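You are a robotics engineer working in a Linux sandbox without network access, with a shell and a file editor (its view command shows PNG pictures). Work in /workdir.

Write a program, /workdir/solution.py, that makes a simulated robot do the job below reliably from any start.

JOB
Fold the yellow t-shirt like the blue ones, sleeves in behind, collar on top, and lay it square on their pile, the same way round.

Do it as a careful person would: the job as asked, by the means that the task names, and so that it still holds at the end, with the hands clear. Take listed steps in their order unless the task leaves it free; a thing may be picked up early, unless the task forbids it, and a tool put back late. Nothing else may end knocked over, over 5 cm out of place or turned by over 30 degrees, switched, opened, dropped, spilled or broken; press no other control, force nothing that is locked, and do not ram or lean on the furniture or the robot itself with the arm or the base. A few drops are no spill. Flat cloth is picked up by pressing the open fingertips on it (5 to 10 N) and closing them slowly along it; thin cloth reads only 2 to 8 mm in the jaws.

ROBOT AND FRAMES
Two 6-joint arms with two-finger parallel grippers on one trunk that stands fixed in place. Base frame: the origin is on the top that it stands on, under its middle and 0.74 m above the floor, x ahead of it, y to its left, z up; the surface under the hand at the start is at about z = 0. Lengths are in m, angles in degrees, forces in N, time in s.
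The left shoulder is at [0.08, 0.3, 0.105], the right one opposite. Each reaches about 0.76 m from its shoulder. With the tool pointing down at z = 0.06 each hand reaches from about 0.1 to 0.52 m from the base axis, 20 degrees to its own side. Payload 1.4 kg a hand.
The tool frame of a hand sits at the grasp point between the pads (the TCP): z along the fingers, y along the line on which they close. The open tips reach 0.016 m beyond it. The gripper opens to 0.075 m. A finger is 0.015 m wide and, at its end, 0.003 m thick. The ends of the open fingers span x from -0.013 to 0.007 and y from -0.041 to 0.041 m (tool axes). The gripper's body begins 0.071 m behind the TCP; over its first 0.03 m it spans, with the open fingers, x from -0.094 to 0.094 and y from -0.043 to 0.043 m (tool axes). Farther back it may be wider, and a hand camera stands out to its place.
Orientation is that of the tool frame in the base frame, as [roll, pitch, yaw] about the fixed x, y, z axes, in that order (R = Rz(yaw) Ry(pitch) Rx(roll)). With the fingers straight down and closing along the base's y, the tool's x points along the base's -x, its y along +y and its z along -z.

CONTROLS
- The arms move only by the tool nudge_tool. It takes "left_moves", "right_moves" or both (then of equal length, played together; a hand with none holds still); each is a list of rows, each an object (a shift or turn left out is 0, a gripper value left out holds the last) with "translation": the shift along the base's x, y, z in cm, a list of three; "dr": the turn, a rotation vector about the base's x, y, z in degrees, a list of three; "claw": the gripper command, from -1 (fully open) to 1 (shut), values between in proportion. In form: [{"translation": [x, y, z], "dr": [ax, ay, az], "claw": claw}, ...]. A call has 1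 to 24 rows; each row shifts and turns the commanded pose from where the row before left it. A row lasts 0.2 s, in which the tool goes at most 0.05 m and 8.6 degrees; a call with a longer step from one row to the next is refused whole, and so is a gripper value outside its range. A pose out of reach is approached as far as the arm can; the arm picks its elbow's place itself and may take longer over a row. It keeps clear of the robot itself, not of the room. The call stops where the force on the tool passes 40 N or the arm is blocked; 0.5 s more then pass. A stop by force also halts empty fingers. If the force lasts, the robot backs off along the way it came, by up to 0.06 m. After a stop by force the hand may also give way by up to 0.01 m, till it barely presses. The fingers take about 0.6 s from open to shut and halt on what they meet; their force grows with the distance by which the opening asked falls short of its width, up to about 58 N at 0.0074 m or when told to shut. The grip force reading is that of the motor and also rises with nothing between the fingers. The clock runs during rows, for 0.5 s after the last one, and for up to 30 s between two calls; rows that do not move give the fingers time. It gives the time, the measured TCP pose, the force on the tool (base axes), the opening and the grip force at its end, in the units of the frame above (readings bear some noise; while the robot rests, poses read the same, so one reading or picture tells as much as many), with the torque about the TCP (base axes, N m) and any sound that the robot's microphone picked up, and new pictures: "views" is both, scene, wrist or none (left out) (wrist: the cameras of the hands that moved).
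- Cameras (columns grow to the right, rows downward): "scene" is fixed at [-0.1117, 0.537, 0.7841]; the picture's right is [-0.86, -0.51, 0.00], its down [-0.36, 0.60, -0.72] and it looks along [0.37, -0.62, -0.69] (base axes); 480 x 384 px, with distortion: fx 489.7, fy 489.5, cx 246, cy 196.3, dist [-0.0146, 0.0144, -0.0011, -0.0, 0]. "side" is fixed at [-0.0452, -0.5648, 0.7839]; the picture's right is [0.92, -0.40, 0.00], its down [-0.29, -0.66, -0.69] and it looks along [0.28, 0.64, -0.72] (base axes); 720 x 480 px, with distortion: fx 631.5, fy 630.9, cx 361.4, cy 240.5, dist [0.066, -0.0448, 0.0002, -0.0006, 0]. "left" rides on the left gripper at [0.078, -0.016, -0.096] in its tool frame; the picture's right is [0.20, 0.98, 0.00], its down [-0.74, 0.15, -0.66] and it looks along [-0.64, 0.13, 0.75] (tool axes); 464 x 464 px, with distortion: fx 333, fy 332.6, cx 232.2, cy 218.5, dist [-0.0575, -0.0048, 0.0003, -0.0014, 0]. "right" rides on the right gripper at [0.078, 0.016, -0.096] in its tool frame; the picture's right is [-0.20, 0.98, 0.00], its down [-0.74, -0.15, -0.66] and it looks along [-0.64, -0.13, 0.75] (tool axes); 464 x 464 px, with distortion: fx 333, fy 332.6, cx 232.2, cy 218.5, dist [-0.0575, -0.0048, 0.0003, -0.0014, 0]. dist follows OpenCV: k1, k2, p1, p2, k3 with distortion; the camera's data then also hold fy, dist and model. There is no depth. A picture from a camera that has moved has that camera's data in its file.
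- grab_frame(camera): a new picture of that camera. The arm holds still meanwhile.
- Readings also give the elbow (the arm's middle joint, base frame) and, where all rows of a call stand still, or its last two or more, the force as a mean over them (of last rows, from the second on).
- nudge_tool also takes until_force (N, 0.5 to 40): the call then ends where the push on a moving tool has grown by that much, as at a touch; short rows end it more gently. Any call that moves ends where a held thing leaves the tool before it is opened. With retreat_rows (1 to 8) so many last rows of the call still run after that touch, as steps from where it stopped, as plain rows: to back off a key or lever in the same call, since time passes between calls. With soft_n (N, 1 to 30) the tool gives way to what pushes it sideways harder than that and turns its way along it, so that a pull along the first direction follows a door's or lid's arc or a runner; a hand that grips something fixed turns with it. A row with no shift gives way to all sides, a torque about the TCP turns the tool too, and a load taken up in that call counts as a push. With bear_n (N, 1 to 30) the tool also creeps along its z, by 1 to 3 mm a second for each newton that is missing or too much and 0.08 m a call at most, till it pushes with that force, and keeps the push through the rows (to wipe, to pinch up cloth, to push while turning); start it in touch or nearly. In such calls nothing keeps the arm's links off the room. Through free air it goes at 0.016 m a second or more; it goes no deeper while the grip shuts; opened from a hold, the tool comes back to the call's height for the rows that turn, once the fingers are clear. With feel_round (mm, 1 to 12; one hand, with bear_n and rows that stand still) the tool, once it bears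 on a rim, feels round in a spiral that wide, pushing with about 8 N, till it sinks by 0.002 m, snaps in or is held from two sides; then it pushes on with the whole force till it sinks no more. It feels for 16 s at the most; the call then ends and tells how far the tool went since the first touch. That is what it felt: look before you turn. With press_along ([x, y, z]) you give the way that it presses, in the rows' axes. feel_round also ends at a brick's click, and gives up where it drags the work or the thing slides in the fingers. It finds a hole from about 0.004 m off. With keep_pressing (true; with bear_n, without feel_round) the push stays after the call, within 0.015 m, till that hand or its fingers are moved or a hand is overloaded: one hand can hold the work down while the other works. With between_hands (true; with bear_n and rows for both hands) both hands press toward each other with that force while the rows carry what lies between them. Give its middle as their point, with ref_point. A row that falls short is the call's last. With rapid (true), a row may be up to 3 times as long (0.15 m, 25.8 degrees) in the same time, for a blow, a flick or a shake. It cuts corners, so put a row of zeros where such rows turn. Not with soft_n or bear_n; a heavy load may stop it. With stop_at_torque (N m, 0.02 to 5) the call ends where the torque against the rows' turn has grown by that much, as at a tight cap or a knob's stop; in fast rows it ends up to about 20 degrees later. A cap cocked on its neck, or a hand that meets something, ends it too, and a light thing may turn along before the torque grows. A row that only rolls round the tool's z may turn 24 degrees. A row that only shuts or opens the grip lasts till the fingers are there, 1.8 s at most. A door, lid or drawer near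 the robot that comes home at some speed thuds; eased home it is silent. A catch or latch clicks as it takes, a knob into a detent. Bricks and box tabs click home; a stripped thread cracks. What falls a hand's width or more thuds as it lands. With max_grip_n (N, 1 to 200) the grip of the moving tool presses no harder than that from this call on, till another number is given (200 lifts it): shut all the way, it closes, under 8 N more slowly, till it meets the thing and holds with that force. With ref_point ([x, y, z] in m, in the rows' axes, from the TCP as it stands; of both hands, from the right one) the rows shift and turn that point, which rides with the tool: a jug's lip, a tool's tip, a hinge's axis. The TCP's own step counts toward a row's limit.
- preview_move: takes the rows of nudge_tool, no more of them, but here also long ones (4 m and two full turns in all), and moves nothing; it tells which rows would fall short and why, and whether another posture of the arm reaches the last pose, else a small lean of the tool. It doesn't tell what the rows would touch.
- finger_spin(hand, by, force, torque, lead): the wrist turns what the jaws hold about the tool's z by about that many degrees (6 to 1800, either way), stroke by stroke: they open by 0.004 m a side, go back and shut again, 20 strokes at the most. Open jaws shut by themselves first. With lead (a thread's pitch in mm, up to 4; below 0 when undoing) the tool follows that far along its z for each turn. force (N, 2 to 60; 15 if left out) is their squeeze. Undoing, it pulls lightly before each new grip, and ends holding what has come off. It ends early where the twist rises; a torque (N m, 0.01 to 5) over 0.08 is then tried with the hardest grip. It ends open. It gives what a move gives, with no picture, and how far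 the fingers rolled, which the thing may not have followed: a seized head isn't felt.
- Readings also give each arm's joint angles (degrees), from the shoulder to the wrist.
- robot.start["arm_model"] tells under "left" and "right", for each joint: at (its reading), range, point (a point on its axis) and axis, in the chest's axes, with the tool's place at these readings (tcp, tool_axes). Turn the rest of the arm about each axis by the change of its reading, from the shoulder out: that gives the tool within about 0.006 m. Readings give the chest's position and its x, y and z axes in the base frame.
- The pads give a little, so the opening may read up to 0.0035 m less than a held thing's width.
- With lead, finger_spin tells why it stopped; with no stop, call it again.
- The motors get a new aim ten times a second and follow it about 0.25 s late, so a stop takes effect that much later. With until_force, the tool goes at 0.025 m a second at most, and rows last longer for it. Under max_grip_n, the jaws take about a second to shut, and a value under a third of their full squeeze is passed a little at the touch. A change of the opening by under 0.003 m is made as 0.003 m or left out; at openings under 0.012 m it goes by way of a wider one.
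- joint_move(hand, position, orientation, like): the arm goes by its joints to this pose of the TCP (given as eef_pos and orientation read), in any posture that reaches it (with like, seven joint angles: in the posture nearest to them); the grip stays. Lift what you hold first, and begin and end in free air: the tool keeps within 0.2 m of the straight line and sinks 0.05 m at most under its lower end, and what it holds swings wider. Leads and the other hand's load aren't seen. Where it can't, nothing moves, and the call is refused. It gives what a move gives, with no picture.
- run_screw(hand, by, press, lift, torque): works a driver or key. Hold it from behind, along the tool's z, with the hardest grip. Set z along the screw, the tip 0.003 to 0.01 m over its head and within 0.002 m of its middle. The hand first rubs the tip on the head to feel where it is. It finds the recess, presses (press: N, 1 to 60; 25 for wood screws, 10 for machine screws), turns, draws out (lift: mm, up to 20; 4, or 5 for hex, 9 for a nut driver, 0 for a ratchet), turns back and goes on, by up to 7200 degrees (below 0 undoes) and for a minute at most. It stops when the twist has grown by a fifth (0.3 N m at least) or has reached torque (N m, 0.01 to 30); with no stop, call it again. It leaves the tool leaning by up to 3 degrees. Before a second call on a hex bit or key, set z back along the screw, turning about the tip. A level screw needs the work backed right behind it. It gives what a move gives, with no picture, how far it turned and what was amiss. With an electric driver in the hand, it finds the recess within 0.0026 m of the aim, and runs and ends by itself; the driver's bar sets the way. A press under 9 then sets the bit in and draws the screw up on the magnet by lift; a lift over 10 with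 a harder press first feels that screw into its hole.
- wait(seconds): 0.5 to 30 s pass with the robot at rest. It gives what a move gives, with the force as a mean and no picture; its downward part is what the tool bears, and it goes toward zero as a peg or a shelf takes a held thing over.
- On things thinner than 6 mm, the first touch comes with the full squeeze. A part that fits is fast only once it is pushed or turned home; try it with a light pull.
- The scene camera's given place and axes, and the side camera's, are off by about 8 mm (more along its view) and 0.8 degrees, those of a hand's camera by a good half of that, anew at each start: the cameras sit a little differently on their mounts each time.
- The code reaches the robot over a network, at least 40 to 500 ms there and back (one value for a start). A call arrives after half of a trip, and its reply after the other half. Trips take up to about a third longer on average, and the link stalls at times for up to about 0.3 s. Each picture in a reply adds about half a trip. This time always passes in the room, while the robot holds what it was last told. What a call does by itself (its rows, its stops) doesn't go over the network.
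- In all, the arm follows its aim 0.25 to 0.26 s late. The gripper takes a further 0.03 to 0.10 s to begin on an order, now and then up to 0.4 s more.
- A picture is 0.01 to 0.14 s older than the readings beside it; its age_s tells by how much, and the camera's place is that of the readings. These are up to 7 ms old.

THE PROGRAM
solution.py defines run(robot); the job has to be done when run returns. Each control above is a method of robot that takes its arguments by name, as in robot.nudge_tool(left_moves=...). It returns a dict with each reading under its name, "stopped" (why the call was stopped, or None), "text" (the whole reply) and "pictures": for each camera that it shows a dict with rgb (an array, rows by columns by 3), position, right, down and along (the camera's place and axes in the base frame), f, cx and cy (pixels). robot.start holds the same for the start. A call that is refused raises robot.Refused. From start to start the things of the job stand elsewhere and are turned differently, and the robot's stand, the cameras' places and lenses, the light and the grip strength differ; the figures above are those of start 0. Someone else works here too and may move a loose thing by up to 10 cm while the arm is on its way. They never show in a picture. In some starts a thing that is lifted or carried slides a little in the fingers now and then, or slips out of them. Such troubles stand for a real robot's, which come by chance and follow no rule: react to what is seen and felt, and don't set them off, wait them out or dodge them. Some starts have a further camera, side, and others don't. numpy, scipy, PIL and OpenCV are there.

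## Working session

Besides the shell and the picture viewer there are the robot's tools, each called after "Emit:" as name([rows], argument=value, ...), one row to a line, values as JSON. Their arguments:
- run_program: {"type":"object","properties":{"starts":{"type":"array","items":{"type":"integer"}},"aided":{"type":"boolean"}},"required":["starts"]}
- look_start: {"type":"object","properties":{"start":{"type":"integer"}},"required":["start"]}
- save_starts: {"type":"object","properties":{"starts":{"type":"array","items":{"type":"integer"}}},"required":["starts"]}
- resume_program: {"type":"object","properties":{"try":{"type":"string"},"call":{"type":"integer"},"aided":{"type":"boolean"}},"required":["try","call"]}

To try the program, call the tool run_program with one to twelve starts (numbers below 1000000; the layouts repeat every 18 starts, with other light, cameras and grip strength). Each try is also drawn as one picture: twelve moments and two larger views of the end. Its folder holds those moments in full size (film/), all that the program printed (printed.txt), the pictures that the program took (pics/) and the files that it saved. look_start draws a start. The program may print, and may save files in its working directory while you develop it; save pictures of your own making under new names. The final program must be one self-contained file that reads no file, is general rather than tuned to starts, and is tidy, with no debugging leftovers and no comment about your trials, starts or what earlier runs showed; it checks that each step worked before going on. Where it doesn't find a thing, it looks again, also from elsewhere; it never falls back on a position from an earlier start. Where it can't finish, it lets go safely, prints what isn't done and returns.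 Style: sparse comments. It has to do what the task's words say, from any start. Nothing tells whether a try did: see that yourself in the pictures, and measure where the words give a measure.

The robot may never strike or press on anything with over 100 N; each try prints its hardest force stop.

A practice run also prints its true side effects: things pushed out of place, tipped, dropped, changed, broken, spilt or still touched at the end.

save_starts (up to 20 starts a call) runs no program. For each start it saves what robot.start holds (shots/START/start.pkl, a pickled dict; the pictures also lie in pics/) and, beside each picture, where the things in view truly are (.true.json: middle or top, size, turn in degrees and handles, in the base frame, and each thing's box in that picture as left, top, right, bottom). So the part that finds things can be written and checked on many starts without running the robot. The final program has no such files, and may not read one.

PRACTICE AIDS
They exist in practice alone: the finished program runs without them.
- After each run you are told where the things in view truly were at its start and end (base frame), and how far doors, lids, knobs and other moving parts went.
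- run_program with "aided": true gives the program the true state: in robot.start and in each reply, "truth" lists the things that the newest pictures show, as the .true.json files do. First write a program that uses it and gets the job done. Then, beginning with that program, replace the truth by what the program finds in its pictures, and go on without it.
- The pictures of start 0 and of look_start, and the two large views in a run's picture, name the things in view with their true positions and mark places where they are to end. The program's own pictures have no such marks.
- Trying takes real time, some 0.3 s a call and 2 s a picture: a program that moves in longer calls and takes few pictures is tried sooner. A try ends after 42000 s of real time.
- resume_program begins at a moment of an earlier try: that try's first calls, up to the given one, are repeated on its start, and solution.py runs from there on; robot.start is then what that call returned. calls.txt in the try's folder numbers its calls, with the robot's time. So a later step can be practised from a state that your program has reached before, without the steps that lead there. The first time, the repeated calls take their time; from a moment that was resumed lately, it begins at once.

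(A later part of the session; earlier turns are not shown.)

```bash
cd /workdir; cat src/e_shirt.py; cat dev/x8.py dev/common.py dev/devlog.py mk2.sh dev/ed.py
```

```text
# The t-shirt. Its own coordinates run across from the middle and up from the hem.

HALF = np.array([(.143, 0), (.143, .215), (.185, .205), (.228, .285), (.125, .348), (.048, .383), (0, .372)])
OUTLINE = symmetric(HALF)
BODY = np.delete(OUTLINE, [2, 3, 9, 10], 0)
CENTRE = np.array([0, .19])
HEM_CORNER, CUFF, PRINT = HALF[0], HALF[3], np.array([0, .232])
POINTS = {(name, s): (HALF[i] * (s, 1), unit(inward) * (s, 1)) for s in (1, -1) for name, i, inward in (
    ('hem', 0, (-1, 1)), ('cuff', 3, (-7, -2)), ('shoulder', 4, (-1, -2)), ('neck', 5, (0, -1)))}
EDGES = [((('hem', s), ('cuff', s)), heading(-.25) * (s, 1)) for s in (1, -1)] + [((('hem', 1), ('hem', -1)), np.array([0, -1.]))]
SHEET = np.array([.33, 0])


def rim(mask):
    contours = cv2.findContours(mask.astype(np.uint8), cv2.RETR_EXTERNAL, cv2.CHAIN_APPROX_NONE)[0]
    return ORIGIN + CELL * max(contours, key=len)[:, 0, ::-1]


def mirrored(p, on, normal):
    return p - 2 * ((p - on) @ normal) * normal


IN_SHIRT, IN_BODY = (depth_in(fill(polygon - CENTRE + SHEET)) for polygon in (OUTLINE, BODY))
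STITCHES = np.vstack([along(OUTLINE, .03), OUTLINE]) - CENTRE
BULKS = GRID[::20, ::20][IN_SHIRT[::20, ::20] > 0] - SHEET
SURE = np.where(lookup(IN_BODY, STITCHES + SHEET) > -.015, 1, .5)


def cover(p, normal, offset):
    """How far inside the cloth from the other side of a fold a point of the t-shirt lies."""
    p = p - CENTRE
    return lookup(IN_SHIRT, p - 2 * (p @ normal - offset) * normal + SHEET)


def exposure(p, normal, offset):
    return .02 if abs((p - CENTRE) @ normal - offset) < .03 else -cover(p, normal, offset)


class Shape:
    """What the cameras show of the t-shirt from above, and how each point of its rim could be pinched."""

    def __init__(self, rig, views, lift=.005, droop=.003):
        self.views, self.height = views, lift + Pile.HEIGHT * (1 - rig.pile.outside(GRID) / droop).clip(0, 1)
        maps = [Colours(v, self.height) for v in views]
        self.seen = sum(m.seen for m in maps)
        votes = sum((m.yellow > .22) & m.seen for m in maps)
        against = sum((m.yellow <= .22) & (m.light > 3.1) & m.seen for m in maps)
        mask = (votes > 0) & (against <= self.seen // 4) & morph(rig.table, cv2.MORPH_DILATE, .1)
        mask = largest(morph(morph(mask, cv2.MORPH_OPEN, .002), cv2.MORPH_CLOSE, .004))
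        self.mask = ndimage.binary_fill_holes(mask)
        self.points, self.depth = GRID[self.mask], depth_in(self.mask)
        self.area = len(self.points) * CELL ** 2
        self.hidden = (self.seen == 0) & (self.depth > -.01)
        reds = [GRID[morph((m.red > .5) & (m.light > 2.8) & m.seen & (self.depth > .004), cv2.MORPH_OPEN, .002)] for m in maps]
        reds = [red.mean(0) for red in reds if len(red) > max(25, .6 * max(map(len, reds)))]
        self.print = np.mean(reds, 0) if reds else None
        blue = (sum((m.blue > 0) & m.seen for m in maps) > .3 * self.seen) & (rig.pile.outside(GRID) > .02)
        self.printed = bool(reds) or morph(blue & (self.depth > .01), cv2.MORPH_OPEN, .002).sum() > 15
        plain = [m.seen & (self.depth > .012) & (m.yellow > .22) for m in maps]
        shading = sum(abs(blur(m.light, 1.5, k) - blur(m.light, 6, k)) * k for m, k in zip(maps, plain))
        self.wrinkles = shading.sum() / (np.sum(plain) + 1)
        if self.area:
            self.rim, self.middle = rim(self.mask), self.points.mean(0)
            soft = blur(self.mask, 10)
            self.bluntness = lookup(soft, self.rim)
            self.inward = unit(lookup(np.stack(np.gradient(soft), -1), self.rim))
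            self.risk, self.deeper = .1 * rig.hazard(self.rim, self.inward), 0.

    def seams(self):
        """For each view, the thin dark lines on top of the cloth."""
        for view in self.views:
            m = Colours(view, self.height + .008)
            cloth = m.seen & (m.yellow > .22) & (self.depth > .002)
            yield ((blur(m.light, 1.8, cloth) - m.light) * cloth).clip(-.02, .02)

    def shun(self, places):
        for p in places:
            self.risk += .03 * (dist(self.rim, p) < .025)

    def grasp(self, cost, bias=0.):
        """The pinch at the point of the rim that costs least."""
        i = (cost + self.risk).argmin()
        inward = unit(self.inward[i] + bias)
        return Grasp(self.rim[i] + self.deeper * inward, inward)

    def grasp_tip(self, near, out, within=.04, bias=0.):
        """The pinch near a place at the point that stands out farthest in a direction."""
        return self.grasp(2 * hinge(dist(self.rim, near) - within) - (self.rim - near) @ out, bias)

    def grasp_pair(self, frame, apart, deeper=0., wider=0.):
        """Two pinches side by side on the edge on which the frame stands, the left one first."""
        u, v = frame.own(self.points).T
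        return [Grasp(frame((x, v[abs(u - x) < .008].min(initial=.03) + self.deeper + deeper)), frame.v, wider=wider)
                for x in np.array([-.5, .5]) * (apart - .5 * self.deeper)]


class Lie:
    """The t-shirt's outline, shrunk by wrinkles and with at most one fold, fitted to a shape."""

    def __init__(self, shape, anchors=()):
        self.shape, rng = shape, np.random.default_rng(0)
        self.edge = shape.rim[np.linspace(0, len(shape.rim) - 1, 56).astype(int)]
        self.anchors = list(anchors) + [(PRINT, shape.print)] * (shape.print is not None)
        turns = np.radians(range(0, 360, 12))
        X = np.array([(0, 0, a, b, d, .97, .97) for a, b, d in product(turns, turns, (0, .03, .06, .09, .12, .16))]
                     + [(0, 0, a, 0, .3, s, s) for a in turns for s in (.88, .97)])
        seeds = []
        for x in X[np.argsort(self.misfit(X, .03))[:600]]:
            if all(abs(wrap(x[2] - x[3] - s[2] + s[3])) > .4 or abs(x[4] - s[4]) > .05 for s in seeds):
                seeds.append(x)
        X = np.array(seeds[:24])
        for spread in .88 ** np.arange(28):
            trials = X[:, None] + spread * rng.normal(size=(len(X), 60, 7)) * (.012, .012, .12, .15, .018, .025, .025)
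            trials[:, 0] = X
            trials[..., 3:5] *= np.where(trials[..., 4:5] < 0, -1, 1)
            cost = self.misfit(trials, .015 + .015 * spread)
            X = trials[np.arange(len(X)), cost.argmin(1)][np.argsort(cost.min(1))[:max(4, int(34 * spread))]]
        self.error = self.misfit(X[0], .015)
        self.origin, self.turn, self.normal, self.offset, self.size = (a[0] for a in self.unpack(X[0]))
        self.flap = ((BULKS * self.size) @ self.normal > self.offset).mean()
        self.unfolded = self.flap < .12
        self.offset = .3 if self.unfolded else self.offset
        self.known = self.error < .012 + .5 * np.clip(shape.area - .06, 0, .009) and shape.area > .056
        v = heading(self.turn + np.pi / 2)
        self.frame = upright(self.origin - v * CENTRE[1] * self.size[1], v)

    def unpack(self, X):
        X = X[..., None, :]
        normal, offset, turn, size = heading(X[..., 3]), X[..., 4], X[..., 2] - X[..., 3], X[..., 5:]
        beyond = dot(BULKS, normal) - offset
        alone = 1 - .5 * (lookup(IN_SHIRT, BULKS - 2 * beyond[..., None] * normal + SHEET) > 0)
        middle = ((BULKS - 2 * hinge(beyond)[..., None] * normal) * alone[..., None]).sum(-2) / alone.sum(-1)[..., None]
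        return self.shape.middle + X[..., :2] - rotated(middle[..., None, :], turn), turn, normal, offset, size

    def misfit(self, X, scale):
        origin, turn, normal, offset, size = self.unpack(X)

        def laid(p):
            p = p * size
            return origin + rotated(p - 2 * hinge(dot(p, normal) - offset)[..., None] * normal, turn)

        def loss(e):
            return np.log1p((e / scale) ** 2).mean(-1)

        p = rotated(self.edge - origin, -turn)
        room = offset - dot(p, normal)
        both = p / size + SHEET, (p + 2 * room[..., None] * normal) / size + SHEET
        shirt, body = (np.minimum(room, np.maximum(*(lookup(f, q) for q in both))) for f in (IN_SHIRT, IN_BODY))
        total = loss(np.maximum(hinge(-shirt) + .5 * hinge(shirt), body)) + loss(.11 * (size[..., 0, :] - 1))
        total += loss(hinge(-lookup(self.shape.depth, laid(STITCHES))) * SURE)
        if self.anchors:
            own, places = np.moveaxis(self.anchors, 1, 0)
            total += .15 * np.minimum(*(loss(hinge(dist(laid(own * (s, 1) - CENTRE), places) - .03)) for s in (1, -1)))
        return scale * np.sqrt(total)

    def place(self, p):
        p = (p - CENTRE) * self.size
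        return self.origin + rotated(p - 2 * hinge(p @ self.normal - self.offset)[..., None] * self.normal, self.turn)

    def lack(self, name):
        """Under 1 if the cloth reaches nearly as far out at a hem corner or cuff as it would lying flat."""
        place = self.origin + self.frame.direction(POINTS[name][0] - CENTRE)
        return -lookup(self.shape.depth, place) / {'hem': .03, 'cuff': .055}[name[0]]

    def roughness(self):
        """Under 1 if the t-shirt lies flat enough to be folded."""
        return max(self.error / .0085, self.flap / .07, self.shape.wrinkles / .038, (.118 - self.shape.area) / .009,
                   (1 - self.size.min()) / .06, *map(self.lack, product(('hem', 'cuff'), (1, -1))))

    def face(self):
        """1 if the main part lies front up, -1 if front down, 0 if that can't be told."""
        beyond = (PRINT - CENTRE) @ self.normal - self.offset
        if abs(beyond) < .03 or not self.shape.printed and cover(PRINT, self.normal, self.offset) > -.015:
            return 0
        return (1 if self.shape.printed else -1) * (1 if beyond < 0 else -1)

    def grasp(self, name, trust=None):
        """A grasp at a named point, the point of the t-shirt that it holds and the doubt of that; None if not free."""
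        own, inward = POINTS[name]
        place = self.place(own)
        grasp = self.shape.grasp_tip(place, unit(place - self.place(own + .01 * inward)))
        off, held = dist(grasp.edge, place), own + BITE * inward
        if off > (.095 if trust else .06) or exposure(own + .015 * inward, self.normal, self.offset) < .01:
            return None
        slip = rotated(grasp.held - self.place(held), -self.turn)
        if (held - CENTRE) @ self.normal > self.offset:
            slip = mirrored(slip, 0, self.normal)
        slip = slip - inward * min(slip @ inward, 0)
        return grasp, held + (trust or (.9 if self.unfolded else .5)) * slip, (300 if self.unfolded else 100) * hinge(off - .015)


class Box:
    """The rectangle that folded cloth fills, with a frame on the middle of the edge opposite the collar."""

    def __init__(self, shape, way):
        self.shape = shape
        self.middle, self.way, self.size = fit_box(shape.points, way)
        self.frame = upright(self.middle - self.way * self.size[1] / 2, self.way)
        self.filled = shape.area / self.size.prod()
        self.jut = (abs(upright(self.middle, self.way).own(shape.rim)) - self.size / 2).max()
        u, v = self.frame.own(shape.points).T
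        rows = [u[abs(v - y) < .005] for y in np.arange(.025, self.size[1] - .045, .01)]
        self.sides = np.array([(-row.min(initial=0), row.max(initial=0)) for row in rows] or [(0, 0)])
        self.crooked = np.ptp(self.sides, axis=0).max()

    def roughness(self, size):
        """Under 1 if the cloth fills a rectangle of about this size with nothing sticking out."""
        return max(*abs(self.size - size) / .024, (1 - self.filled) / .11, self.jut / .015)

    def unevenness(self):
        """Under 1 if the cloth lies in a straight strip with both its sides folded in."""
        return max(abs(self.size[0] - .152) / .023, abs(self.size[1] - STRIP) / .038, self.crooked / .028)

    def collar_fault(self):
        """Under 1 if the seam of a smooth collar shows in the middle of the far end."""
        u, v, r = (g.reshape(-1, 1) for g in np.meshgrid(
            np.arange(-.05, .051, .002), self.size[1] - np.arange(.025, .09, .002), (.046, .052, .058)))
        arcs = np.array([self.frame((u + r * np.sin(a), v + r - r * np.cos(a))) for a in np.linspace(-1.15, 1.15, 25)])
        scores = np.max([lookup(lines, arcs).mean(0) for lines in self.shape.seams()], 0)
        log('COLLAR %.4f u %.3f' % (scores.max(), u[scores.argmax(), 0]))
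        return max(1 + (.016 - scores.max()) / .006, abs(u[scores.argmax(), 0]) / .022)


CAP = 130 * 60
VARIANT = dict(collar=bool(START // 18 % 2))


def timed(perform):
    def call(job, *a, **kw):
        if time.time() - T0 > CAP + 1800 * getattr(job, 'folding', 0):
            raise Unfinished('time')
        return perform(job, *a, **kw)
    return call


def marked(f, value):
    def call(job, *a):
        job.folding = value
        return f(job, *a)
    return call


def again(f):
    def call(job):
        f(job)
        log('ON PILE OK')
        print('neat at', job.moves)
        if time.time() - T0 < CAP - 3000 and 'f_start' not in os.getcwd():
            raise Untidy('practice')
    return call


Job.perform, Job.fold_in_half, Job.spread = timed(Job.perform), marked(Job.fold_in_half, 1), marked(Job.spread, 0)
Job.inspect = again(Job.inspect)


def run(robot):
    guarded(Job(Spy(robot)).work)


def report(job, box, *more):
    pile = job.rig.pile
    log('PACKET', pile.frame.own(box.middle), box.size, 'turn %.0f filled %.2f jut %.3f crooked %.3f wrinkles %.0f' % (np.degrees(wrap(angle(box.way) - angle(pile.way))), box.filled, box.jut, box.crooked, 1000 * job.shape.wrinkles),
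        'rough %.2f' % box.roughness(PACKET), *more, 'print', job.shape.print is not None and box.frame.own(job.shape.print))


def note(job, views, shape):
    job.count = getattr(job, 'count', -1) + 1
    t = true_shirt(job.rig)
    log('NOTE', job.count, 'views', len(views), 'hidden', shape.hidden.sum(), 'cpu %.0f' % time.process_time(), t and (t['lies_open'], t['top_z']))
    dump('step%d' % job.count, job.rig, views, anchors=job.anchors, released=job.released, centre=shape.middle, clutter=np.packbits(job.rig.clutter), all=job.rig.reply.get('truth'),
         grasps=job.grasps and {h: (g.edge, g.inward) for h, g in job.grasps.items()})


def restored(robot, run, n, height=None):
    def views_of(d):
        V = []
        for x in d['views']:
            v = View.__new__(View); v.__dict__.update(x); v.rgb = cv2.imdecode(x['rgb'], 1); v.open = np.unpackbits(x['open'])[:v.rgb[..., 0].size].reshape(v.rgb.shape[:2]); V.append(v)
        return V
    folder = '/workdir/runs/%s_start%d/' % (run, START)
    d = pickle.load(open(folder + 'step%d.pkl' % n, 'rb'))
    job = Job(Spy(robot)); rig = job.rig; V = views_of(d)
    log('resumed off by', abs(rig.commanded - d['commanded']).max())
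    rig.errors, rig.commanded = d['errors'], d['commanded']
    rig.table, rig.clutter = (np.unpackbits(d[k])[:GRID[..., 0].size].reshape(GRID.shape[:2]) > 0 for k in ('table', 'clutter'))
    rig.pile = Pile.__new__(Pile); rig.pile.middle, rig.pile.way = d['pile'][:2]; rig.pile.frame = upright(*d['pile'][:2])
    rig.marks = [np.concatenate(part) for part in zip(*map(landmarks, V[:2] + views_of(pickle.load(open(folder + 'step0.pkl', 'rb')))[:4]))]
    job.room, job.released, job.anchors = Room(rig), d['released'], d['anchors']
    job.shape = Shape(rig, V, height); job.place = job.shape.middle
    note(job, V, job.shape)
    return job


def guarded(f, *a):
    try:
        f(*a)
        print('done')
    except (Unfinished, Untidy) as why:
        print(why)
    except Exception:
        import traceback
        log(traceback.format_exc())
        print(traceback.format_exc()[-300:])


import os, pickle, time
LOG = open('log.txt', 'w', buffering=1)
START = int(os.getcwd().split('start')[-1].split('_')[0]) if 'start' in os.getcwd() else 0
np.set_printoptions(suppress=True, linewidth=190, precision=3)
T0 = time.time()


def log(*a):
    print(*a, file=LOG)


def true_shirt(rig):
    return next((t for t in rig.reply.get('truth', []) if 'yellow' in t['name']), None)


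def dump(name, rig, views, **more):
    vs = [dict(v.__dict__, rgb=cv2.imencode('.png', v.rgb)[1], open=np.packbits(v.open)) for v in views]
    pickle.dump(dict(views=vs, truth=true_shirt(rig), errors=rig.errors, table=np.packbits(rig.table), commanded=rig.commanded,
                     pile=rig.pile and (rig.pile.middle, rig.pile.way), **more), open(name + '.pkl', 'wb'))


class Spy:
    def __init__(s, robot):
        s.robot, s.start, s.Refused = robot, robot.start, robot.Refused

    def __getattr__(s, name):
        def call(**kw):
            t = time.time()
            if name == 'nudge_tool' and kw.get('views') == 'none' and any(r['claw'] > -.5 for h in HANDS for r in kw.get(h + '_moves', [])[-1:]) and 'f_start' not in os.getcwd():
                kw['views'] = 'both'
            r = getattr(s.robot, name)(**kw)
            if name == 'preview_move' and 'every' not in r['text']:
                log('  PREVIEW', r['text'][:230])
            if name == 'joint_move':
                log('  JOINT MOVE', np.array(kw['position']), r[kw['hand'] + '_eef_pos'], r['clock'])
            if name == 'nudge_tool':
                log('  %4.0f +%3.0fs t=%.1f n=%d' % (t - T0, time.time() - t, r['clock'], len(kw.get('left_moves') or kw.get('right_moves'))),
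                    *['%s %s F%s op %.4f %.0f' % (h[0], np.array(r[h + '_eef_pos']), np.round(r[h + '_wrist_force']).astype(int), r[h + '_opening'], r[h + '_grip_force']) for h in HANDS],
                    r['stopped'] or '', *[l[:200] for l in r['text'].split('\n') if 'reach' in l or 'sound' in l])
            return r
        return call
#!/bin/sh
cd /workdir; if [ $# -gt 0 ]; then cat src/[a-y]*.py dev/devlog.py "$@" > solution.py; else cat src/*.py > solution.py; fi; python3 -m py_compile solution.py
def sub(f,a,b,n=1):
    s=open(f).read(); assert s.count(a)>=1,(f,a); assert n==0 or s.count(a)==n,(f,a,s.count(a)); open(f,'w').write(s.replace(a,b))
def between(f,a,b,new):
    s=open(f).read(); i=s.index(a); j=s.index(b,i) if b else len(s); open(f,'w').write(s[:i]+new+s[j:])
A,B,C,D,E,R,G=['/workdir/src/%s.py'%n for n in 'a_kin b_plan c_cam d_rig e_shirt f_room g_job'.split()]
```

```bash
cd /workdir; cat src/d_rig.py
```

```text
# The robot. Postures are kept as true joint angles; the calibrated errors are taken off when commanding.

OPEN, READY, SHUT = -1., -.2, 1.
BITE = .025
# Ways of letting go: the fingers' lean, their opening, and how far they then move out and up.
SWEEP, WITHDRAW = (0, READY, .04, .002), (.55, .25, .035, .02)


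class Grasp:
    """A pinch at the cloth's edge, with one finger outside it and one on it. Given a level, it presses no deeper."""

    def __init__(self, edge, inward, level=None, creep=.005, wider=0.):
        self.edge, self.inward, self.level = edge, inward, level
        self.slack, self.thickness, self.claw = 0., .0008, READY - wider / .0375
        self.opened, self.pinched, self.held = (edge + (t + wider / 2) * inward for t in (.009, .009 + creep, BITE))


def rows_between(Q):
    """Shifts and turns of both hands from each posture to the next."""
    poses = [forward(h, Q[:, 6 * i:6 * i + 6]) for i, h in enumerate(HANDS)]
    return (np.array([np.diff(p, axis=0) for p, _, _ in poses]),
            np.array([Rot.from_matrix(R[1:] @ R[:-1].transpose(0, 2, 1)).as_rotvec(degrees=True) for _, R, _ in poses]))


def moves(Q, claws):
    return {h + '_moves': [dict(translation=(100 * d).tolist(), dr=w.tolist(), claw=float(np.clip(c, -1, 1)))
                           for d, w, c in zip(*rows)] for h, *rows in zip(HANDS, *rows_between(Q), np.transpose(claws))}


class Rig:
    def __init__(self, robot):
        self.robot, self.reply = robot, robot.start
        self.errors = {h: np.zeros(15) for h in HANDS}
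        self.claws = np.full(2, OPEN)
        self.pile, self.marks, self.adrift, self.margin = None, None, False, MARGIN
        self.sync()
        self.lookouts = [self.overhead_postures(h) for h in HANDS]

    def offsets(self):
        return np.concatenate([JOINT_DOUBT * self.errors[h][:6] for h in HANDS])

    def readings(self):
        return np.concatenate([np.delete(self.reply[h + '_joint angles'], 2) for h in HANDS])

    def sync(self):
        self.commanded = self.readings()

    def posture(self):
        return self.commanded + self.offsets()

    def shift(self, h):
        return .004 * self.errors[h][6:9]

    def ground(self, p, spread=0.):
        """Height of what lies within `spread` of the places p, with a soft edge."""
        if self.pile is None:
            return 0 * p[..., 0]
        return Pile.HEIGHT * np.clip((spread - self.pile.outside(p)) / (.003 + .6 * spread) + .5, 0, 1)

    def skim(self, p):
        """The place p, raised where open fingers would brush the pile."""
        return at(p, max(p[2], (Pile.HEIGHT + .018) * np.clip((.06 - self.pile.outside(p)) / .012, 0, 1)))

    def hazard(self, edge, inward):
        """From 0 to 1 as the fingers of a pinch come near the pile's side or near other things."""
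        room = np.array([self.pile.outside(edge + t * inward) for t in (-.014, .01, .031)])
        astride = np.minimum(hinge(.036 - room.min(0)), hinge(room.max(0) + .028)) / .012
        return np.maximum(astride.clip(0, 1), lookup(self.clutter, edge))

    def play(self, steps, views='none'):
        """Runs steps of (posture, claws, metres a row, least rows). False if the robot stopped on the way."""
        Q, claws = [self.commanded], [self.claws]
        for goal, grip, pace, count in steps:
            while True:
                part = np.linspace(Q[-1], goal - self.offsets(), count + 1)
                shifts, turns = rows_between(part)
                if dist(shifts, 0).max() <= pace and dist(turns, 0).max() <= 8.5:
                    break
                count += 1
            Q += list(part[1:])
            claws += list(np.linspace(claws[-1], claws[-1] if grip is None else grip, count + 1)[1:])
        for first in range(0, len(Q) - 1, 24):
            last = min(first + 24, len(Q) - 1)
            self.reply = self.robot.nudge_tool(views=views if last == len(Q) - 1 else 'none',
                                               **moves(np.array(Q[first:last + 1]), claws[first + 1:last + 1]))
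            self.commanded, self.claws = Q[last], claws[last]
            short = 'out of reach' in self.reply['text']
            if short or self.reply['stopped']:
                self.margin = min(self.margin + .003 * short, .021)
                self.sync()
                self.adrift = True
                return False
        return True

    def route(self, goal, claws=None):
        return [(q, claws, .049, 1) for q in transit(self, self.posture(), goal)]

    def pose_for_pictures(self, goal):
        return self.play(self.route(goal, [OPEN, OPEN]) + [(goal, None, .01, 2)], views='wrist')

    def let_go(self):
        """Opens both hands and lifts them clear."""
        self.play([(self.posture(), [OPEN, OPEN], .02, 1)])
        for wider in (.008, .016, .03):
            q = self.posture()
            keys = {h: np.array([key(at(p, max(p[2], .12)))]) for h, p in zip(HANDS, tips(q))}
            if self.play([(refine(self, q[None], keys, (q, None), wider=wider)[0][0], None, .025, 1)]):
                break

    def reset(self):
        """After a stop the commanded pose is in doubt, so it is set anew."""
        for i, h in enumerate(HANDS):
            q = self.commanded[6 * i:6 * i + 6]
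            p, R, _ = forward(h, q)
            try:
                self.reply = self.robot.joint_move(hand=h, position=p.tolist(), like=np.insert(q, 2, 0).tolist(),
                                                   orientation=Rot.from_matrix(R).as_euler('xyz', True).tolist())
            except self.robot.Refused:
                continue
        self.adrift = False

    def stops(self, h, grasp, path, release):
        """Place, jaw direction, kind of key and lean of one hand, from above its pinch to above its release."""
        z = press = grasp.level
        if z is None:
            z = self.ground(grasp.held)
            press = z - np.clip(.05 * dist(grasp.edge, foot(h)[:2]), .01, .02)
        a, b, (lean, _, out, up) = grasp.opened, grasp.pinched, release
        *way, (last, inward) = [(self.skim(p), jaws) for p, jaws in path]
        away = self.skim(last - at(out * inward, -up))
        pinch = [(at(a, z + .09), LOOSE), (at(a, z + .028), PINCH), (at(a, press + .004), PINCH), (at(b, press), PINCH),
                 (at(b, z + .022), LOOSE)]
        parting = [(last, RELEASE), (last - at(.004 * inward), RELEASE), (away, LOOSE), (away + .09 * UP, LOOSE)]
        stops = ([(p, grasp.inward, kind) for p, kind in pinch] + [(*stop, LOOSE) for stop in way]
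                 + [(p, inward, kind) for p, kind in parting])
        return [(*stop, at(lean * inward) * (i > len(stops) - 6)) for i, stop in enumerate(stops)]

    def plan(self, grasps, path, release):
        """Postures for pinching the cloth, taking it along the path and letting go. None if the arms can't."""
        if any(g.level is None and self.hazard(g.edge, g.inward) >= 1 for g in grasps.values()):
            return None
        stops = {h: self.stops(h, g, [stop[h] for stop in path], release) for h, g in grasps.items()}
        places = np.array([[stop[0] - self.shift(h) for stop in stops[h]] for h in stops])
        close = len(grasps) == 2 and dist(*places[:, 3]) < .18
        towards, weights = close * unit(places[::-1] - places), SIDE_BY_SIDE if close else APART
        places[:, 5:] -= .004 * towards[:, 5:]
        keys = {h: [key(p, jaws, weights[kind], lean + .3 * d - UP)
                    for (_, jaws, kind, lean), p, d in zip(stops[h], places[i], towards[i])] for i, h in enumerate(stops)}
        Q, keys, cost = solve(self, keys, np.arange(5, 4 + len(path)), close)
        keys = np.array([keys[h] for h in grasps])
        p, R = map(np.array, zip(*(forward(h, q)[:2] for h, q in zip(HANDS, np.split(Q, 2, 1)) if h in grasps)))
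        got, wanted, twist = aimed(p, R, keys), keys[..., :3], angle(R[..., 1]) - angle(keys[..., 3:5])
        twist = abs(wrap(twist - twist[:, 3:4]))
        miss, strain = dist(got, wanted).max(0), abs(dist(got[0], got[-1]) - dist(wanted[0], wanted[-1]))[5:-2]
        faults = (miss[[2, 3, -4]].max() / .007, miss.max() / .04, strain.max() / (.012 if close else .025),
                  abs(R[:, 3, 2, 1]).max() / .13, leaning(R[:, 3]).max() / .63, abs(np.diff(Q, axis=0)).max() / 60,
                  1.1 - 100 * clearance(self, between(Q)), twist.max() / 2, close * twist[:, -4].max() / .8)
        log('plan', {h: (g.edge, np.degrees(angle(g.inward)).round().item()) for h, g in grasps.items()}, 'cost %.0f' % cost, 'faults', np.round(faults, 2), 'at', miss.argmax(), 'OK' if max(faults) < 1 else 'NO')
        return Q if max(faults) < 1 else None

    def handle(self, grasps, Q, release, pace, turn_back):
        """Carries out a plan. Gives the hands that kept their hold to the end, or None if a pinch caught nothing."""
        hands, ready = tuple(grasps), [grasps[h].claw if h in grasps else OPEN for h in HANDS]
        shut, opened = ([c if h in hands else OPEN for h in HANDS] for c in (SHUT, release[1]))
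        pinched = (self.play(self.route(Q[0], ready) + [(Q[1], None, .04, 1)])
                   and self.play([(Q[2], None, .015, 1), (Q[3], shut, .01, 5), (Q[3] + .05 * (Q[4] - Q[3]), None, .01, 2),
                                  (Q[4], None, .02, 1)]))
        if not pinched or self.holding(grasps) != hands:
            log('MISSED')
            self.let_go()
            return None
        way = [(q, None, pace, 1) for q in Q[5:-4]] + [(Q[-4], None, .02, 2)]
        parting = [(Q[-3], opened, .01, 3), (Q[-2], None, .014, 1), (Q[-1], None, .04, 1)]
        if self.play(way):
            self.margin = MARGIN
            if not self.play(parting):
                self.let_go()
            return hands
        log('LOST')
        kept = self.holding(grasps)
        done = dist(tips(Q[5:-3]), tips(self.posture())).sum(-1).argmin()
        self.claws = np.where([h in kept for h in HANDS], SHUT, OPEN)
        back = [(q, None, pace, 1) for q in Q[done + 4:3:-1]]
        if not self.play(back if turn_back else way[done + 1:] + parting) or turn_back:
            self.let_go()
        return kept if kept != hands else ()

    def holding(self, grasps):
        return tuple(h for h, g in grasps.items() if g.thickness < self.reply[h + '_opening'] < .02)

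    def view(self, name):
        if name not in self.reply['pictures']:
            self.reply = self.robot.grab_frame(camera=name)
        view = View(name, self.reply)
        view.eye, view.axes = view.corrected(np.zeros(6), self.errors[name])
        if self.marks:
            register(view, self.marks, self.errors[name])
        return view

    def overhead_postures(self, h):
        """Postures in which the hand's camera looks down from high up, with that camera's place and axes."""
        Q = np.array([(a, b, c, 80, d, e) for a, (b, c), d, e in product(
            range(-50, 61, 10), ((-38, 86), (-26, 82), (-12, 76), (3, 66), (17, 50)), range(42, 139, 8),
            (-108, -75, 75, 108))])
        view = View(h, self.robot.start)
        p0, R0, _ = forward(h, view.joints)
        p, R, joints = forward(h, Q)
        eyes, axes = p + R @ ((view.eye - p0) @ R0), view.axes @ R0 @ R.transpose(0, 2, 1)
        parts = balls(h, p, R, joints)
        good = (eyes[:, 2] > .42) & (axes[:, 2, 2] < -.8) & (gaps_to_body(parts).min(-1) > .03)
        return Q[good], eyes[good], axes[good], parts[good], view

    def best_lookout(self, points, earlier):
        """The pair of overhead postures that adds most to what has been seen of the points."""
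        ranked, now = [], self.posture().reshape(2, 6)
        counts = sum(lookup(v.overhead()[1], points) for v in earlier) + np.zeros(len(points))
        for (Q, eyes, axes, parts, view), q in zip(self.lookouts, now):
            d = at(points) - eyes[:, None]
            X = d @ axes.transpose(0, 2, 1)
            uv = (X[..., :2] / X[..., 2:].clip(.05) * view.lens[0] + view.lens[2:]).astype(int).clip(0, 463)
            free = np.pad(cv2.erode(view.open, np.ones((21, 21), np.uint8))[10:-10, 10:-10], 10)
            shown = free[uv[..., 1], uv[..., 0]] * (-unit(d)[..., 2])
            effort = abs(Q - q).max(-1) / 5000 + sum(hinge(.1 - dist(eyes, v.eye)) for v in earlier)
            top = np.argsort(effort - (shown / (1 + counts)).mean(-1))[:90]
            ranked.append((Q[top], shown[top], parts[top], effort[top]))
        (Qa, a, parts_a, effort_a), (Qb, b, parts_b, effort_b) = ranked
        worth = (1 - np.exp(-1.5 * (counts + a[:, None] + b))).mean(-1) - effort_a[:, None] - effort_b
        worth -= gaps_between(parts_a[:, None], parts_b).min(-1) < .05
        i, j = np.unravel_index(worth.argmax(), worth.shape)
        return np.r_[Qa[i], Qb[j]]

    def look(self, region, earlier=()):
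        """Two pictures from above that show as much as they can of the region."""
        stride = max(1, int(np.sqrt(region.sum() / 500)))
        points = GRID[::stride, ::stride][region[::stride, ::stride]]
        for _ in range(3):
            if self.pose_for_pictures(self.best_lookout(points, earlier)):
                break
        views = [self.view(h) for h in HANDS]
        if self.adrift:
            self.reset()
        return views

    def survey(self):
        """Calibrates the arms and cameras, and finds the table and the pile."""
        views = [View(name, self.robot.start) for name in self.robot.start['pictures']]
        region = (dist(GRID, (.25, 0)) < .45) & (GRID[..., 0] > .06) & (GRID[..., 0] < .62)
        above = self.look(region)
        above += self.look(region, above)
        for y, jaws in ((.17, (1, .3)), (.2, (-.7, 1))):
            keys = {h: [key((.27, y * s, .2), (jaws[0], jaws[1] * s), lean=(0, .35 * s, -1))] for h, s in SIDE.items()}
            self.pose_for_pictures(solve(self, keys)[0][0])
            views += [self.view(h) for h in HANDS]
        self.errors = calibrate(views + above)
        self.marks = [np.concatenate(part) for part in zip(*map(landmarks, above))]
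        self.table = table_top(views + above)
        self.clutter = morph(clutter(views + above), cv2.MORPH_DILATE, .03)
        for tries in range(4):
            pile = Pile(above, self.table)
            log('PILE score %.2f shown %.2f' % (pile.score, pile.shown), pile.middle, pile.way)
            if pile.score > .38 - .05 * tries and pile.shown > .95 - .08 * tries:
                self.pile = pile
                return above
            above += self.look(morph(pile.mask, cv2.MORPH_DILATE, .12) if pile.mask.any() else self.table, above)
        raise Unfinished('the pile of blue t-shirts was not found')
```

```bash
cd /workdir; cat src/c_cam.py
```

```text
# Cameras. Every picture is mapped onto one grid on the table: rows run along x, columns along y.

CELL = .002
ORIGIN = np.array([-.1, -.62])
GRID = ORIGIN + CELL * np.stack(np.mgrid[:430, :620], -1)
TO_STAND = np.minimum(dist(GRID, 0) - .07, gap_to_bases(at(GRID)))
PAST_FINGERS = np.array([(0, 0), (464, 0), (464, 322), (337, 172), (299, 176), (286, 336), (235, 336), (215, 364),
                         (130, 360), (165, 148), (127, 135), (0, 243)])
JOINT_DOUBT = np.array([.4, .5, .5, 2.2, 2.2, 2.4])
PLAY = np.array([.3, .2, .2, .25, .25, .25])


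def cells(p):
    return (np.asarray(p)[..., :2] - ORIGIN) / CELL


def lookup(field, p):
    i = ((p - ORIGIN) / CELL + .5).astype(np.int32)
    return field[i[..., 0].clip(0, field.shape[0] - 1), i[..., 1].clip(0, field.shape[1] - 1)]


def fill(*polygons):
    mask = np.zeros(GRID.shape[:2], np.uint8)
    for polygon in polygons:
        cv2.fillPoly(mask, [np.round(cells(polygon)[:, ::-1] * 8).astype(np.int32)], 1, shift=3)
    return mask > 0


def morph(mask, op, radius):
    disc = cv2.getStructuringElement(cv2.MORPH_ELLIPSE, (2 * round(radius / CELL) + 1,) * 2)
    return cv2.morphologyEx(mask.astype(np.uint8), op, disc) > 0


def depth_in(mask):
    """Distance to the mask's edge, positive inside."""
    inside, outside = (cv2.distanceTransform(m.astype(np.uint8), cv2.DIST_L2, 5) for m in (mask, ~mask))
    return np.clip((inside - outside) * CELL, -1, 1)


def largest(mask):
    n, labels, stats, _ = cv2.connectedComponentsWithStats(mask.astype(np.uint8))
    return labels == 1 + stats[1:, 4].argmax() if n > 1 else mask


def blur(a, sigma, weight=None):
    if weight is None:
        return cv2.GaussianBlur(a.astype(np.float32), (0, 0), sigma)
    return blur(a * weight, sigma) / (blur(weight, sigma) + 1e-4)


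def backlash(h, q):
    """The shoulder falls back through its play when the arm's weight lies behind it."""
    p, _, joints = forward(h, q)
    weight = dot(np.array([1.1, .7, .9, .2]) @ (np.vstack([joints[1:4], p]) - joints[0]), unit(joints[0] - foot(h)))
    return np.array([0, -.55 * (weight < 0), 0, 0, 0, 0])


class View:
    def __init__(self, name, reply):
        picture = reply['pictures'][name]
        self.name, self.rgb = name, np.ascontiguousarray(picture['rgb'])
        self.lens = picture['f'], picture.get('fy', picture['f']), picture['cx'], picture['cy']
        self.distortion = picture.get('dist', np.zeros(5))
        u, _, v = np.linalg.svd([picture[k] for k in ('right', 'down', 'along')])
        self.read = self.eye, self.axes = np.array(picture['position'], float), u @ v
        self.open = np.ones(self.rgb.shape[:2], np.uint8)
        if name in HANDS:
            self.joints = np.delete(reply[name + '_joint angles'], 2)
            self.backlash = backlash(name, self.joints)
            outline = (PAST_FINGERS - (232, 0)) * (SIDE[name], 1) + (232, 0)
            self.open = cv2.fillPoly(0 * self.open, [outline], 1)
        rows, columns = np.indices(self.open.shape)[:, ::4, ::4]
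        sight = unit(at(np.stack([columns, rows], -1) - self.lens[2:], self.lens[0])) @ self.axes
        for h in HANDS:
            p, R, joints = forward(h, np.delete(reply[h + '_joint angles'], 2))
            first = (ARM + 8) * (h == name)
            parts, radii = balls(h, p, R, joints)[first:] - self.eye, (RADII[first:] + .02).clip(0, .05)
            hidden = (hinge(sight @ parts.T) ** 2 > dot(parts, parts) - radii ** 2).any(-1)
            self.open &= cv2.resize(1 - hidden.astype(np.uint8), self.open.shape[::-1])

    def corrected(self, own, arm=None):
        """Camera place and axes, given the errors of this view and of its arm in standard deviations."""
        eye, axes = self.read
        if self.name not in HANDS:
            return eye + .006 * own[:3], axes @ Rot.from_rotvec(.009 * own[3:]).as_matrix()
        p0, R0, _ = forward(self.name, self.joints)
        p, R, _ = forward(self.name, self.joints + JOINT_DOUBT * arm[:6] + PLAY * own + self.backlash)
        mount = Rot.from_rotvec(.005 * arm[12:]).as_matrix()
        return p + .004 * arm[6:9] + R @ ((eye - p0) @ R0 + .003 * arm[9:12]), axes @ R0 @ mount @ R.T

    def pixels(self, P):
        X = (P - self.eye) @ self.axes.T
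        x, y = np.moveaxis(X[..., :2] / np.maximum(X[..., 2:], 1e-3), -1, 0).clip(-1.5, 1.5)
        (k1, k2, p1, p2, k3), (fx, fy, cx, cy), r = self.distortion, self.lens, x * x + y * y
        g = 1 + r * (k1 + r * (k2 + r * k3))
        return (fx * (x * g + 2 * p1 * x * y + p2 * (r + 2 * x * x)) + cx,
                fy * (y * g + p1 * (r + 2 * y * y) + 2 * p2 * x * y) + cy)

    def warp(self, image, P):
        u, v = self.pixels(P)
        return cv2.remap(image, u.astype(np.float32), v.astype(np.float32), cv2.INTER_LINEAR)

    def overhead(self, z=0.):
        """The picture laid on the grid at height z, and where it shows the grid."""
        P = at(GRID, z)
        seen = (self.warp(self.open * 255, P) > 250) & (dist(P, self.eye) < 3 * self.eye[2])
        return self.warp(self.rgb, P), seen & ((P - self.eye) @ self.axes[2] > .05)

    def rays(self, p):
        X = (at(p) - self.eye) @ self.axes.T
        return X / X[:, 2:]


def grain(view):
    """The table's grain as this view shows it, with even contrast."""
    image, seen = view.overhead()
    r, g, b = np.moveaxis(image.astype(np.float32) + 4, -1, 0)
    wood = morph((r > 1.03 * g) & (g > 1.05 * b) & (b > .42 * g) & (g > 30), cv2.MORPH_CLOSE, .002)
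    wood = morph(wood & seen, cv2.MORPH_ERODE, .004)
    shade = np.log(g + b)
    lines = (blur(shade, .9, wood) - blur(shade, 5, wood)) * wood
    return lines / np.sqrt(blur(lines ** 2, 18, wood) + 1e-5), wood


def landmarks(view):
    lines, wood = grain(view)
    sift = cv2.SIFT_create(2500, contrastThreshold=.03, edgeThreshold=25)
    points, looks = sift.detectAndCompute(np.clip(128 + 50 * lines, 0, 255).astype(np.uint8),
                                          morph(wood, cv2.MORPH_ERODE, .004).astype(np.uint8))
    data = np.array([(*k.pt[::-1], np.radians(k.angle), np.log(k.size)) for k in points]).reshape(-1, 4)
    return ORIGIN + CELL * data[:, :2], looks, data[:, 2], data[:, 3]


def pair_up(a, b):
    if min(len(a[0]), len(b[0])) < 15:
        return None
    unlike = (a[1] ** 2).sum(1)[:, None] + (b[1] ** 2).sum(1) - 2 * a[1] @ b[1].T
    for axis in range(2):
        unlike[abs(a[0][:, axis, None] - b[0][:, axis]) > .11] = np.inf
    j = unlike.argmin(1)
    i = np.nonzero((unlike.argmin(0)[j] == np.arange(len(j))) & (unlike.min(1) < 300 ** 2)
                   & (abs(wrap(a[2] - b[2][j])) < .45) & (abs(a[3] - b[3][j]) < .4))[0]
    if len(i) < 15:
        return None
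    _, agree = cv2.findHomography(a[0][i], b[0][j[i]], cv2.RANSAC, .004, maxIters=4000)
    if agree is None or agree.sum() < max(14, .15 * len(i)):
        return None
    i = i[agree.ravel() > 0]
    i = i[np.linspace(0, len(i) - 1, min(len(i), 40)).astype(int)]
    return a[0][i], b[0][j[i]]


def calibrate(views):
    """Bundle adjustment on the table's grain. Returns each arm's errors and moves the views to their true places."""
    marks = [landmarks(v) for v in views]
    links = []
    for i, j in combinations(np.argsort([v.eye[2] for v in views]), 2):
        pair = pair_up(marks[i], marks[j])
        if pair is not None:
            links.append((np.full(len(pair[0]), i), np.full(len(pair[0]), j), views[i].rays(pair[0]),
                          views[j].rays(pair[1])))
    x = np.zeros(30 + 6 * len(views))

    def poses(x):
        arms = dict(zip(HANDS, x[:30].reshape(2, 15)))
        return [v.corrected(own, arms.get(v.name)) for v, own in zip(views, x[30:].reshape(-1, 6))]

    def misfit(flat):
        eyes, axes = flat[:, :3], flat[:, 3:].reshape(-1, 3, 3)
        d = np.einsum('ni,nij->nj', near_rays, axes[near])
        X = np.einsum('nij,nj->ni', axes[far], eyes[near] - d * eyes[near, 2:] / d[:, 2:] - eyes[far])
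        return X[:, :2] / X[:, 2:] - far_rays[:, :2]

    def errors(x):
        return misfit(np.array([np.r_[eye, axes.ravel()] for eye, axes in poses(x)]))

    if links:
        near, far, near_rays, far_rays = map(np.concatenate, zip(*links))
        for i, spread in enumerate((.05, .02, .01, .005, .003, .003, .003)):
            e = errors(x)
            if i in (0, 2):
                J = np.stack([errors(x + d) - e for d in .01 * np.eye(len(x))], -1).reshape(-1, len(x)) / .01
            w = np.repeat(1 / (spread ** 2 + (e ** 2).sum(1) / 2), 2)
            x = x - np.linalg.solve((J.T * w) @ J + np.eye(len(x)), (J.T * w) @ e.ravel() + x)
    for v, (eye, axes) in zip(views, poses(x)):
        v.eye, v.axes = eye, axes
    return dict(zip(HANDS, x[:30].reshape(2, 15)))


def register(view, marks, arm):
    """Takes up the play of the joints by fitting a hand camera's view to the known grain of the table."""
    pair = pair_up(landmarks(view), marks)
    if pair is None:
        return
    rays = view.rays(pair[0])

    def errors(own):
        view.eye, view.axes = view.corrected(own, arm)
        return np.r_[np.arcsinh((view.rays(pair[1]) - rays)[:, :2].ravel() / .004), own]

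    errors(least_squares(errors, np.zeros(6), max_nfev=15).x)


def table_top(views):
    """The convex region in which pairs of views agree on the grain."""
    grains = [grain(v) for v in views]
    agree = np.zeros(GRID.shape[:2], bool)
    for (u, (a, wa)), (v, (b, wb)) in combinations(zip(views, grains), 2):
        if dist(u.eye, v.eye) > .15:
            both = wa & wb
            likeness = blur(a * b * both, 6) / np.sqrt(blur(a * a * both, 6) * blur(b * b * both, 6) + 1e-3)
            agree |= morph((likeness > .62) & both, cv2.MORPH_OPEN, .016)
    agree = largest(morph(agree, cv2.MORPH_DILATE, .02)) & agree
    points = np.vstack([GRID[agree], [(-.05, .36), (-.05, -.36), (.12, .36), (.12, -.36), (.45, 0)]])
    hull = fill(cv2.convexHull(points.astype(np.float32))[:, 0])
    return depth_in(hull) > .022


class Colours:
    """Yellowness, blueness, redness and brightness of a view laid on the grid, set against the table's colour."""

    def __init__(self, view, z):
        image, seen = view.overhead(z)
        r, g, b = np.moveaxis(np.log(blur(image, .6) + 4), -1, 0)
        glare = image[..., 0] > 250
        wood = seen & ~glare & (r - b > .4) & (g > 3.6) & (g - b - .8 * (r - g) < .6) & (dist(GRID, (.28, 0)) < .38)
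        red, warm = (np.median((r - g)[wood]), np.median((g - b)[wood])) if wood.any() else (.3, .45)
        self.red = np.where(glare, hinge(r - g - red), r - g - red)
        self.yellow = (g - b - warm - .8 * self.red - 2.5 * hinge(-.2 - self.red)) * (g > 2.9)
        self.blue, self.light, self.seen = (b - r) * (g > 3.1), g, seen & (image[..., 1] < 250)


def clutter(views):
    """Where things lie that are neither table nor t-shirt."""
    maps = [Colours(v, .015) for v in views]
    odd = sum((abs(m.red) > .17) & (m.yellow < .2) & (m.blue < 0) & m.seen for m in maps)
    odd = (odd > .7 * sum(m.seen for m in maps)) & (odd > 1) & (TO_STAND > .03)
    return morph(morph(odd, cv2.MORPH_CLOSE, .008), cv2.MORPH_OPEN, .018)


class Frame:
    """Axes on the table; also takes arrays of them."""

    def __init__(self, origin, u, v):
        self.origin, self.u, self.v = origin, u, v

    def __call__(self, p):
        return self.origin + self.direction(p)

    def __getitem__(self, i):
        return Frame(self.origin[i], self.u[i], self.v[i])

    def direction(self, d):
        return d[0] * self.u + d[1] * self.v

    def own(self, p):
        return (p - self.origin) @ np.array([self.u, self.v]).T


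def upright(origin, v):
    return Frame(origin, -across(v), v)


def fit_box(points, way):
    """Middle, direction (the one nearest to `way`) and size of the tightest rectangle round nearly all points."""
    turns = heading(angle(way) + np.radians(np.arange(-45, 45, .5)))
    spans = np.array([np.percentile(points @ t.T, (2, 98), axis=0) for t in (across(turns), turns)])
    sizes = (spans[:, 1] - spans[:, 0]) / .96
    best = sizes.prod(0).argmin()
    return spans[..., best].mean(1) @ [across(turns[best]), turns[best]], turns[best], sizes[:, best]


def nearby(origin, v, reach, turn):
    """Frames shifted and turned a little from this one, and how far each has moved."""
    x, y, a = (g.ravel() for g in np.meshgrid(*(np.linspace(-d, d, n) for d, n in ((reach, 31), (reach, 31), (turn, 21)))))
    return upright(origin + np.c_[x, y], rotated(v, a)), dist(np.c_[x, y, .15 * a], 0)


def symmetric(half):
    return np.vstack([half, half[-2::-1] * (-1, 1)])


def along(polygon, step):
    ends = np.vstack([polygon, polygon[:1]])
    run = np.r_[0, np.cumsum(dist(ends[1:], ends[:-1]))]
    return np.stack([np.interp(np.arange(0, run[-1], step), run, c) for c in ends.T], -1)


def folded_pattern():
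    """Places on a folded t-shirt that look bright or dark: either side of its edge and of its collar's seam."""
    edge = along(symmetric(np.array([(.073, -.086), (.081, .068), (.057, .079), (.045, .095), (0, .088)])), .013)
    seam = symmetric(np.array([(.05, .068), (.042, .056), (.033, .046), (.023, .039), (.012, .034), (0, .033)]))
    inward = unit((0, .085) - seam)
    parts = ((.94 * edge, 1), (1.06 * edge, -1), (.6 * edge[::2], .7), (seam, -4), (seam + .01 * inward, 2),
             (seam - .01 * inward, 2))
    return np.vstack([np.c_[points, np.full(len(points), weight)] for points, weight in parts])


class Pile:
    """The blue pile, by the middle of its top t-shirt and the direction of that one's collar."""
    HEIGHT, SIZE, PATTERN = .04, np.array([.18, .199]), folded_pattern()

    def __init__(self, views, table, before=None):
        maps = [Colours(v, .036) for v in views]
        blue = [(m.blue > -.04) & m.seen for m in maps]
        bare = sum((m.blue < -.15) & (m.yellow < .15) & m.seen for m in maps)
        seen = sum(m.seen for m in maps)
        relief = sum((blur(m.light, 1, k) - blur(m.light, 5, k)).clip(-.05, .05) * k for m, k in zip(maps, blue))
        relief = (20 * relief - bare) / (seen + .3)
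        self.mask = (sum((m.blue > .03) & m.seen for m in maps) > .6 * seen) & morph(table, cv2.MORPH_DILATE, .05)
        self.mask = largest(morph(self.mask, cv2.MORPH_OPEN, .008))

        def search(middle, way, reach, turn):
            frames, _ = nearby(middle, way, reach, turn)
            field = blur(relief, max(.6, 14 * reach))
            score = sum(weight * lookup(field, frames(p)) for *p, weight in self.PATTERN) / len(self.PATTERN)
            if before:
                score -= .8 * dist(frames.origin, before.middle) + .1 * dist(frames.v, before.way)
            return score.max(), frames.origin[score.argmax()], frames.v[score.argmax()]

        if before:
            found = [search(before.middle, before.way, *span) for span in ((.03, .2), (.12, .6))]
        else:
            middle = GRID[self.mask if self.mask.any() else table].mean(0)
            found = [search(middle, heading(a), .04, .4) for a in np.arange(8) * np.pi / 4]
        self.score, self.middle, self.way = max((search(*f[1:], .01, .06) for f in found), key=lambda f: f[0])
        self.frame = upright(self.middle, self.way)
        self.shown = ((sum(blue) + bare)[self.outside(GRID) < .01] > 0).mean()

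    def berth(self, length):
        """The frame on the folded edge of a garment of this length that lies square on the pile."""
        return upright(self.frame((0, -length / 2)), self.way)

    def outside(self, p):
        d = abs(self.frame.own(p[..., :2])) - self.SIZE / 2
        return dist(hinge(d), 0) + np.minimum(d.max(-1), 0)

    def apart(self, other):
        return dist(self.middle, other.middle) + .1 * dist(self.way, other.way)
```

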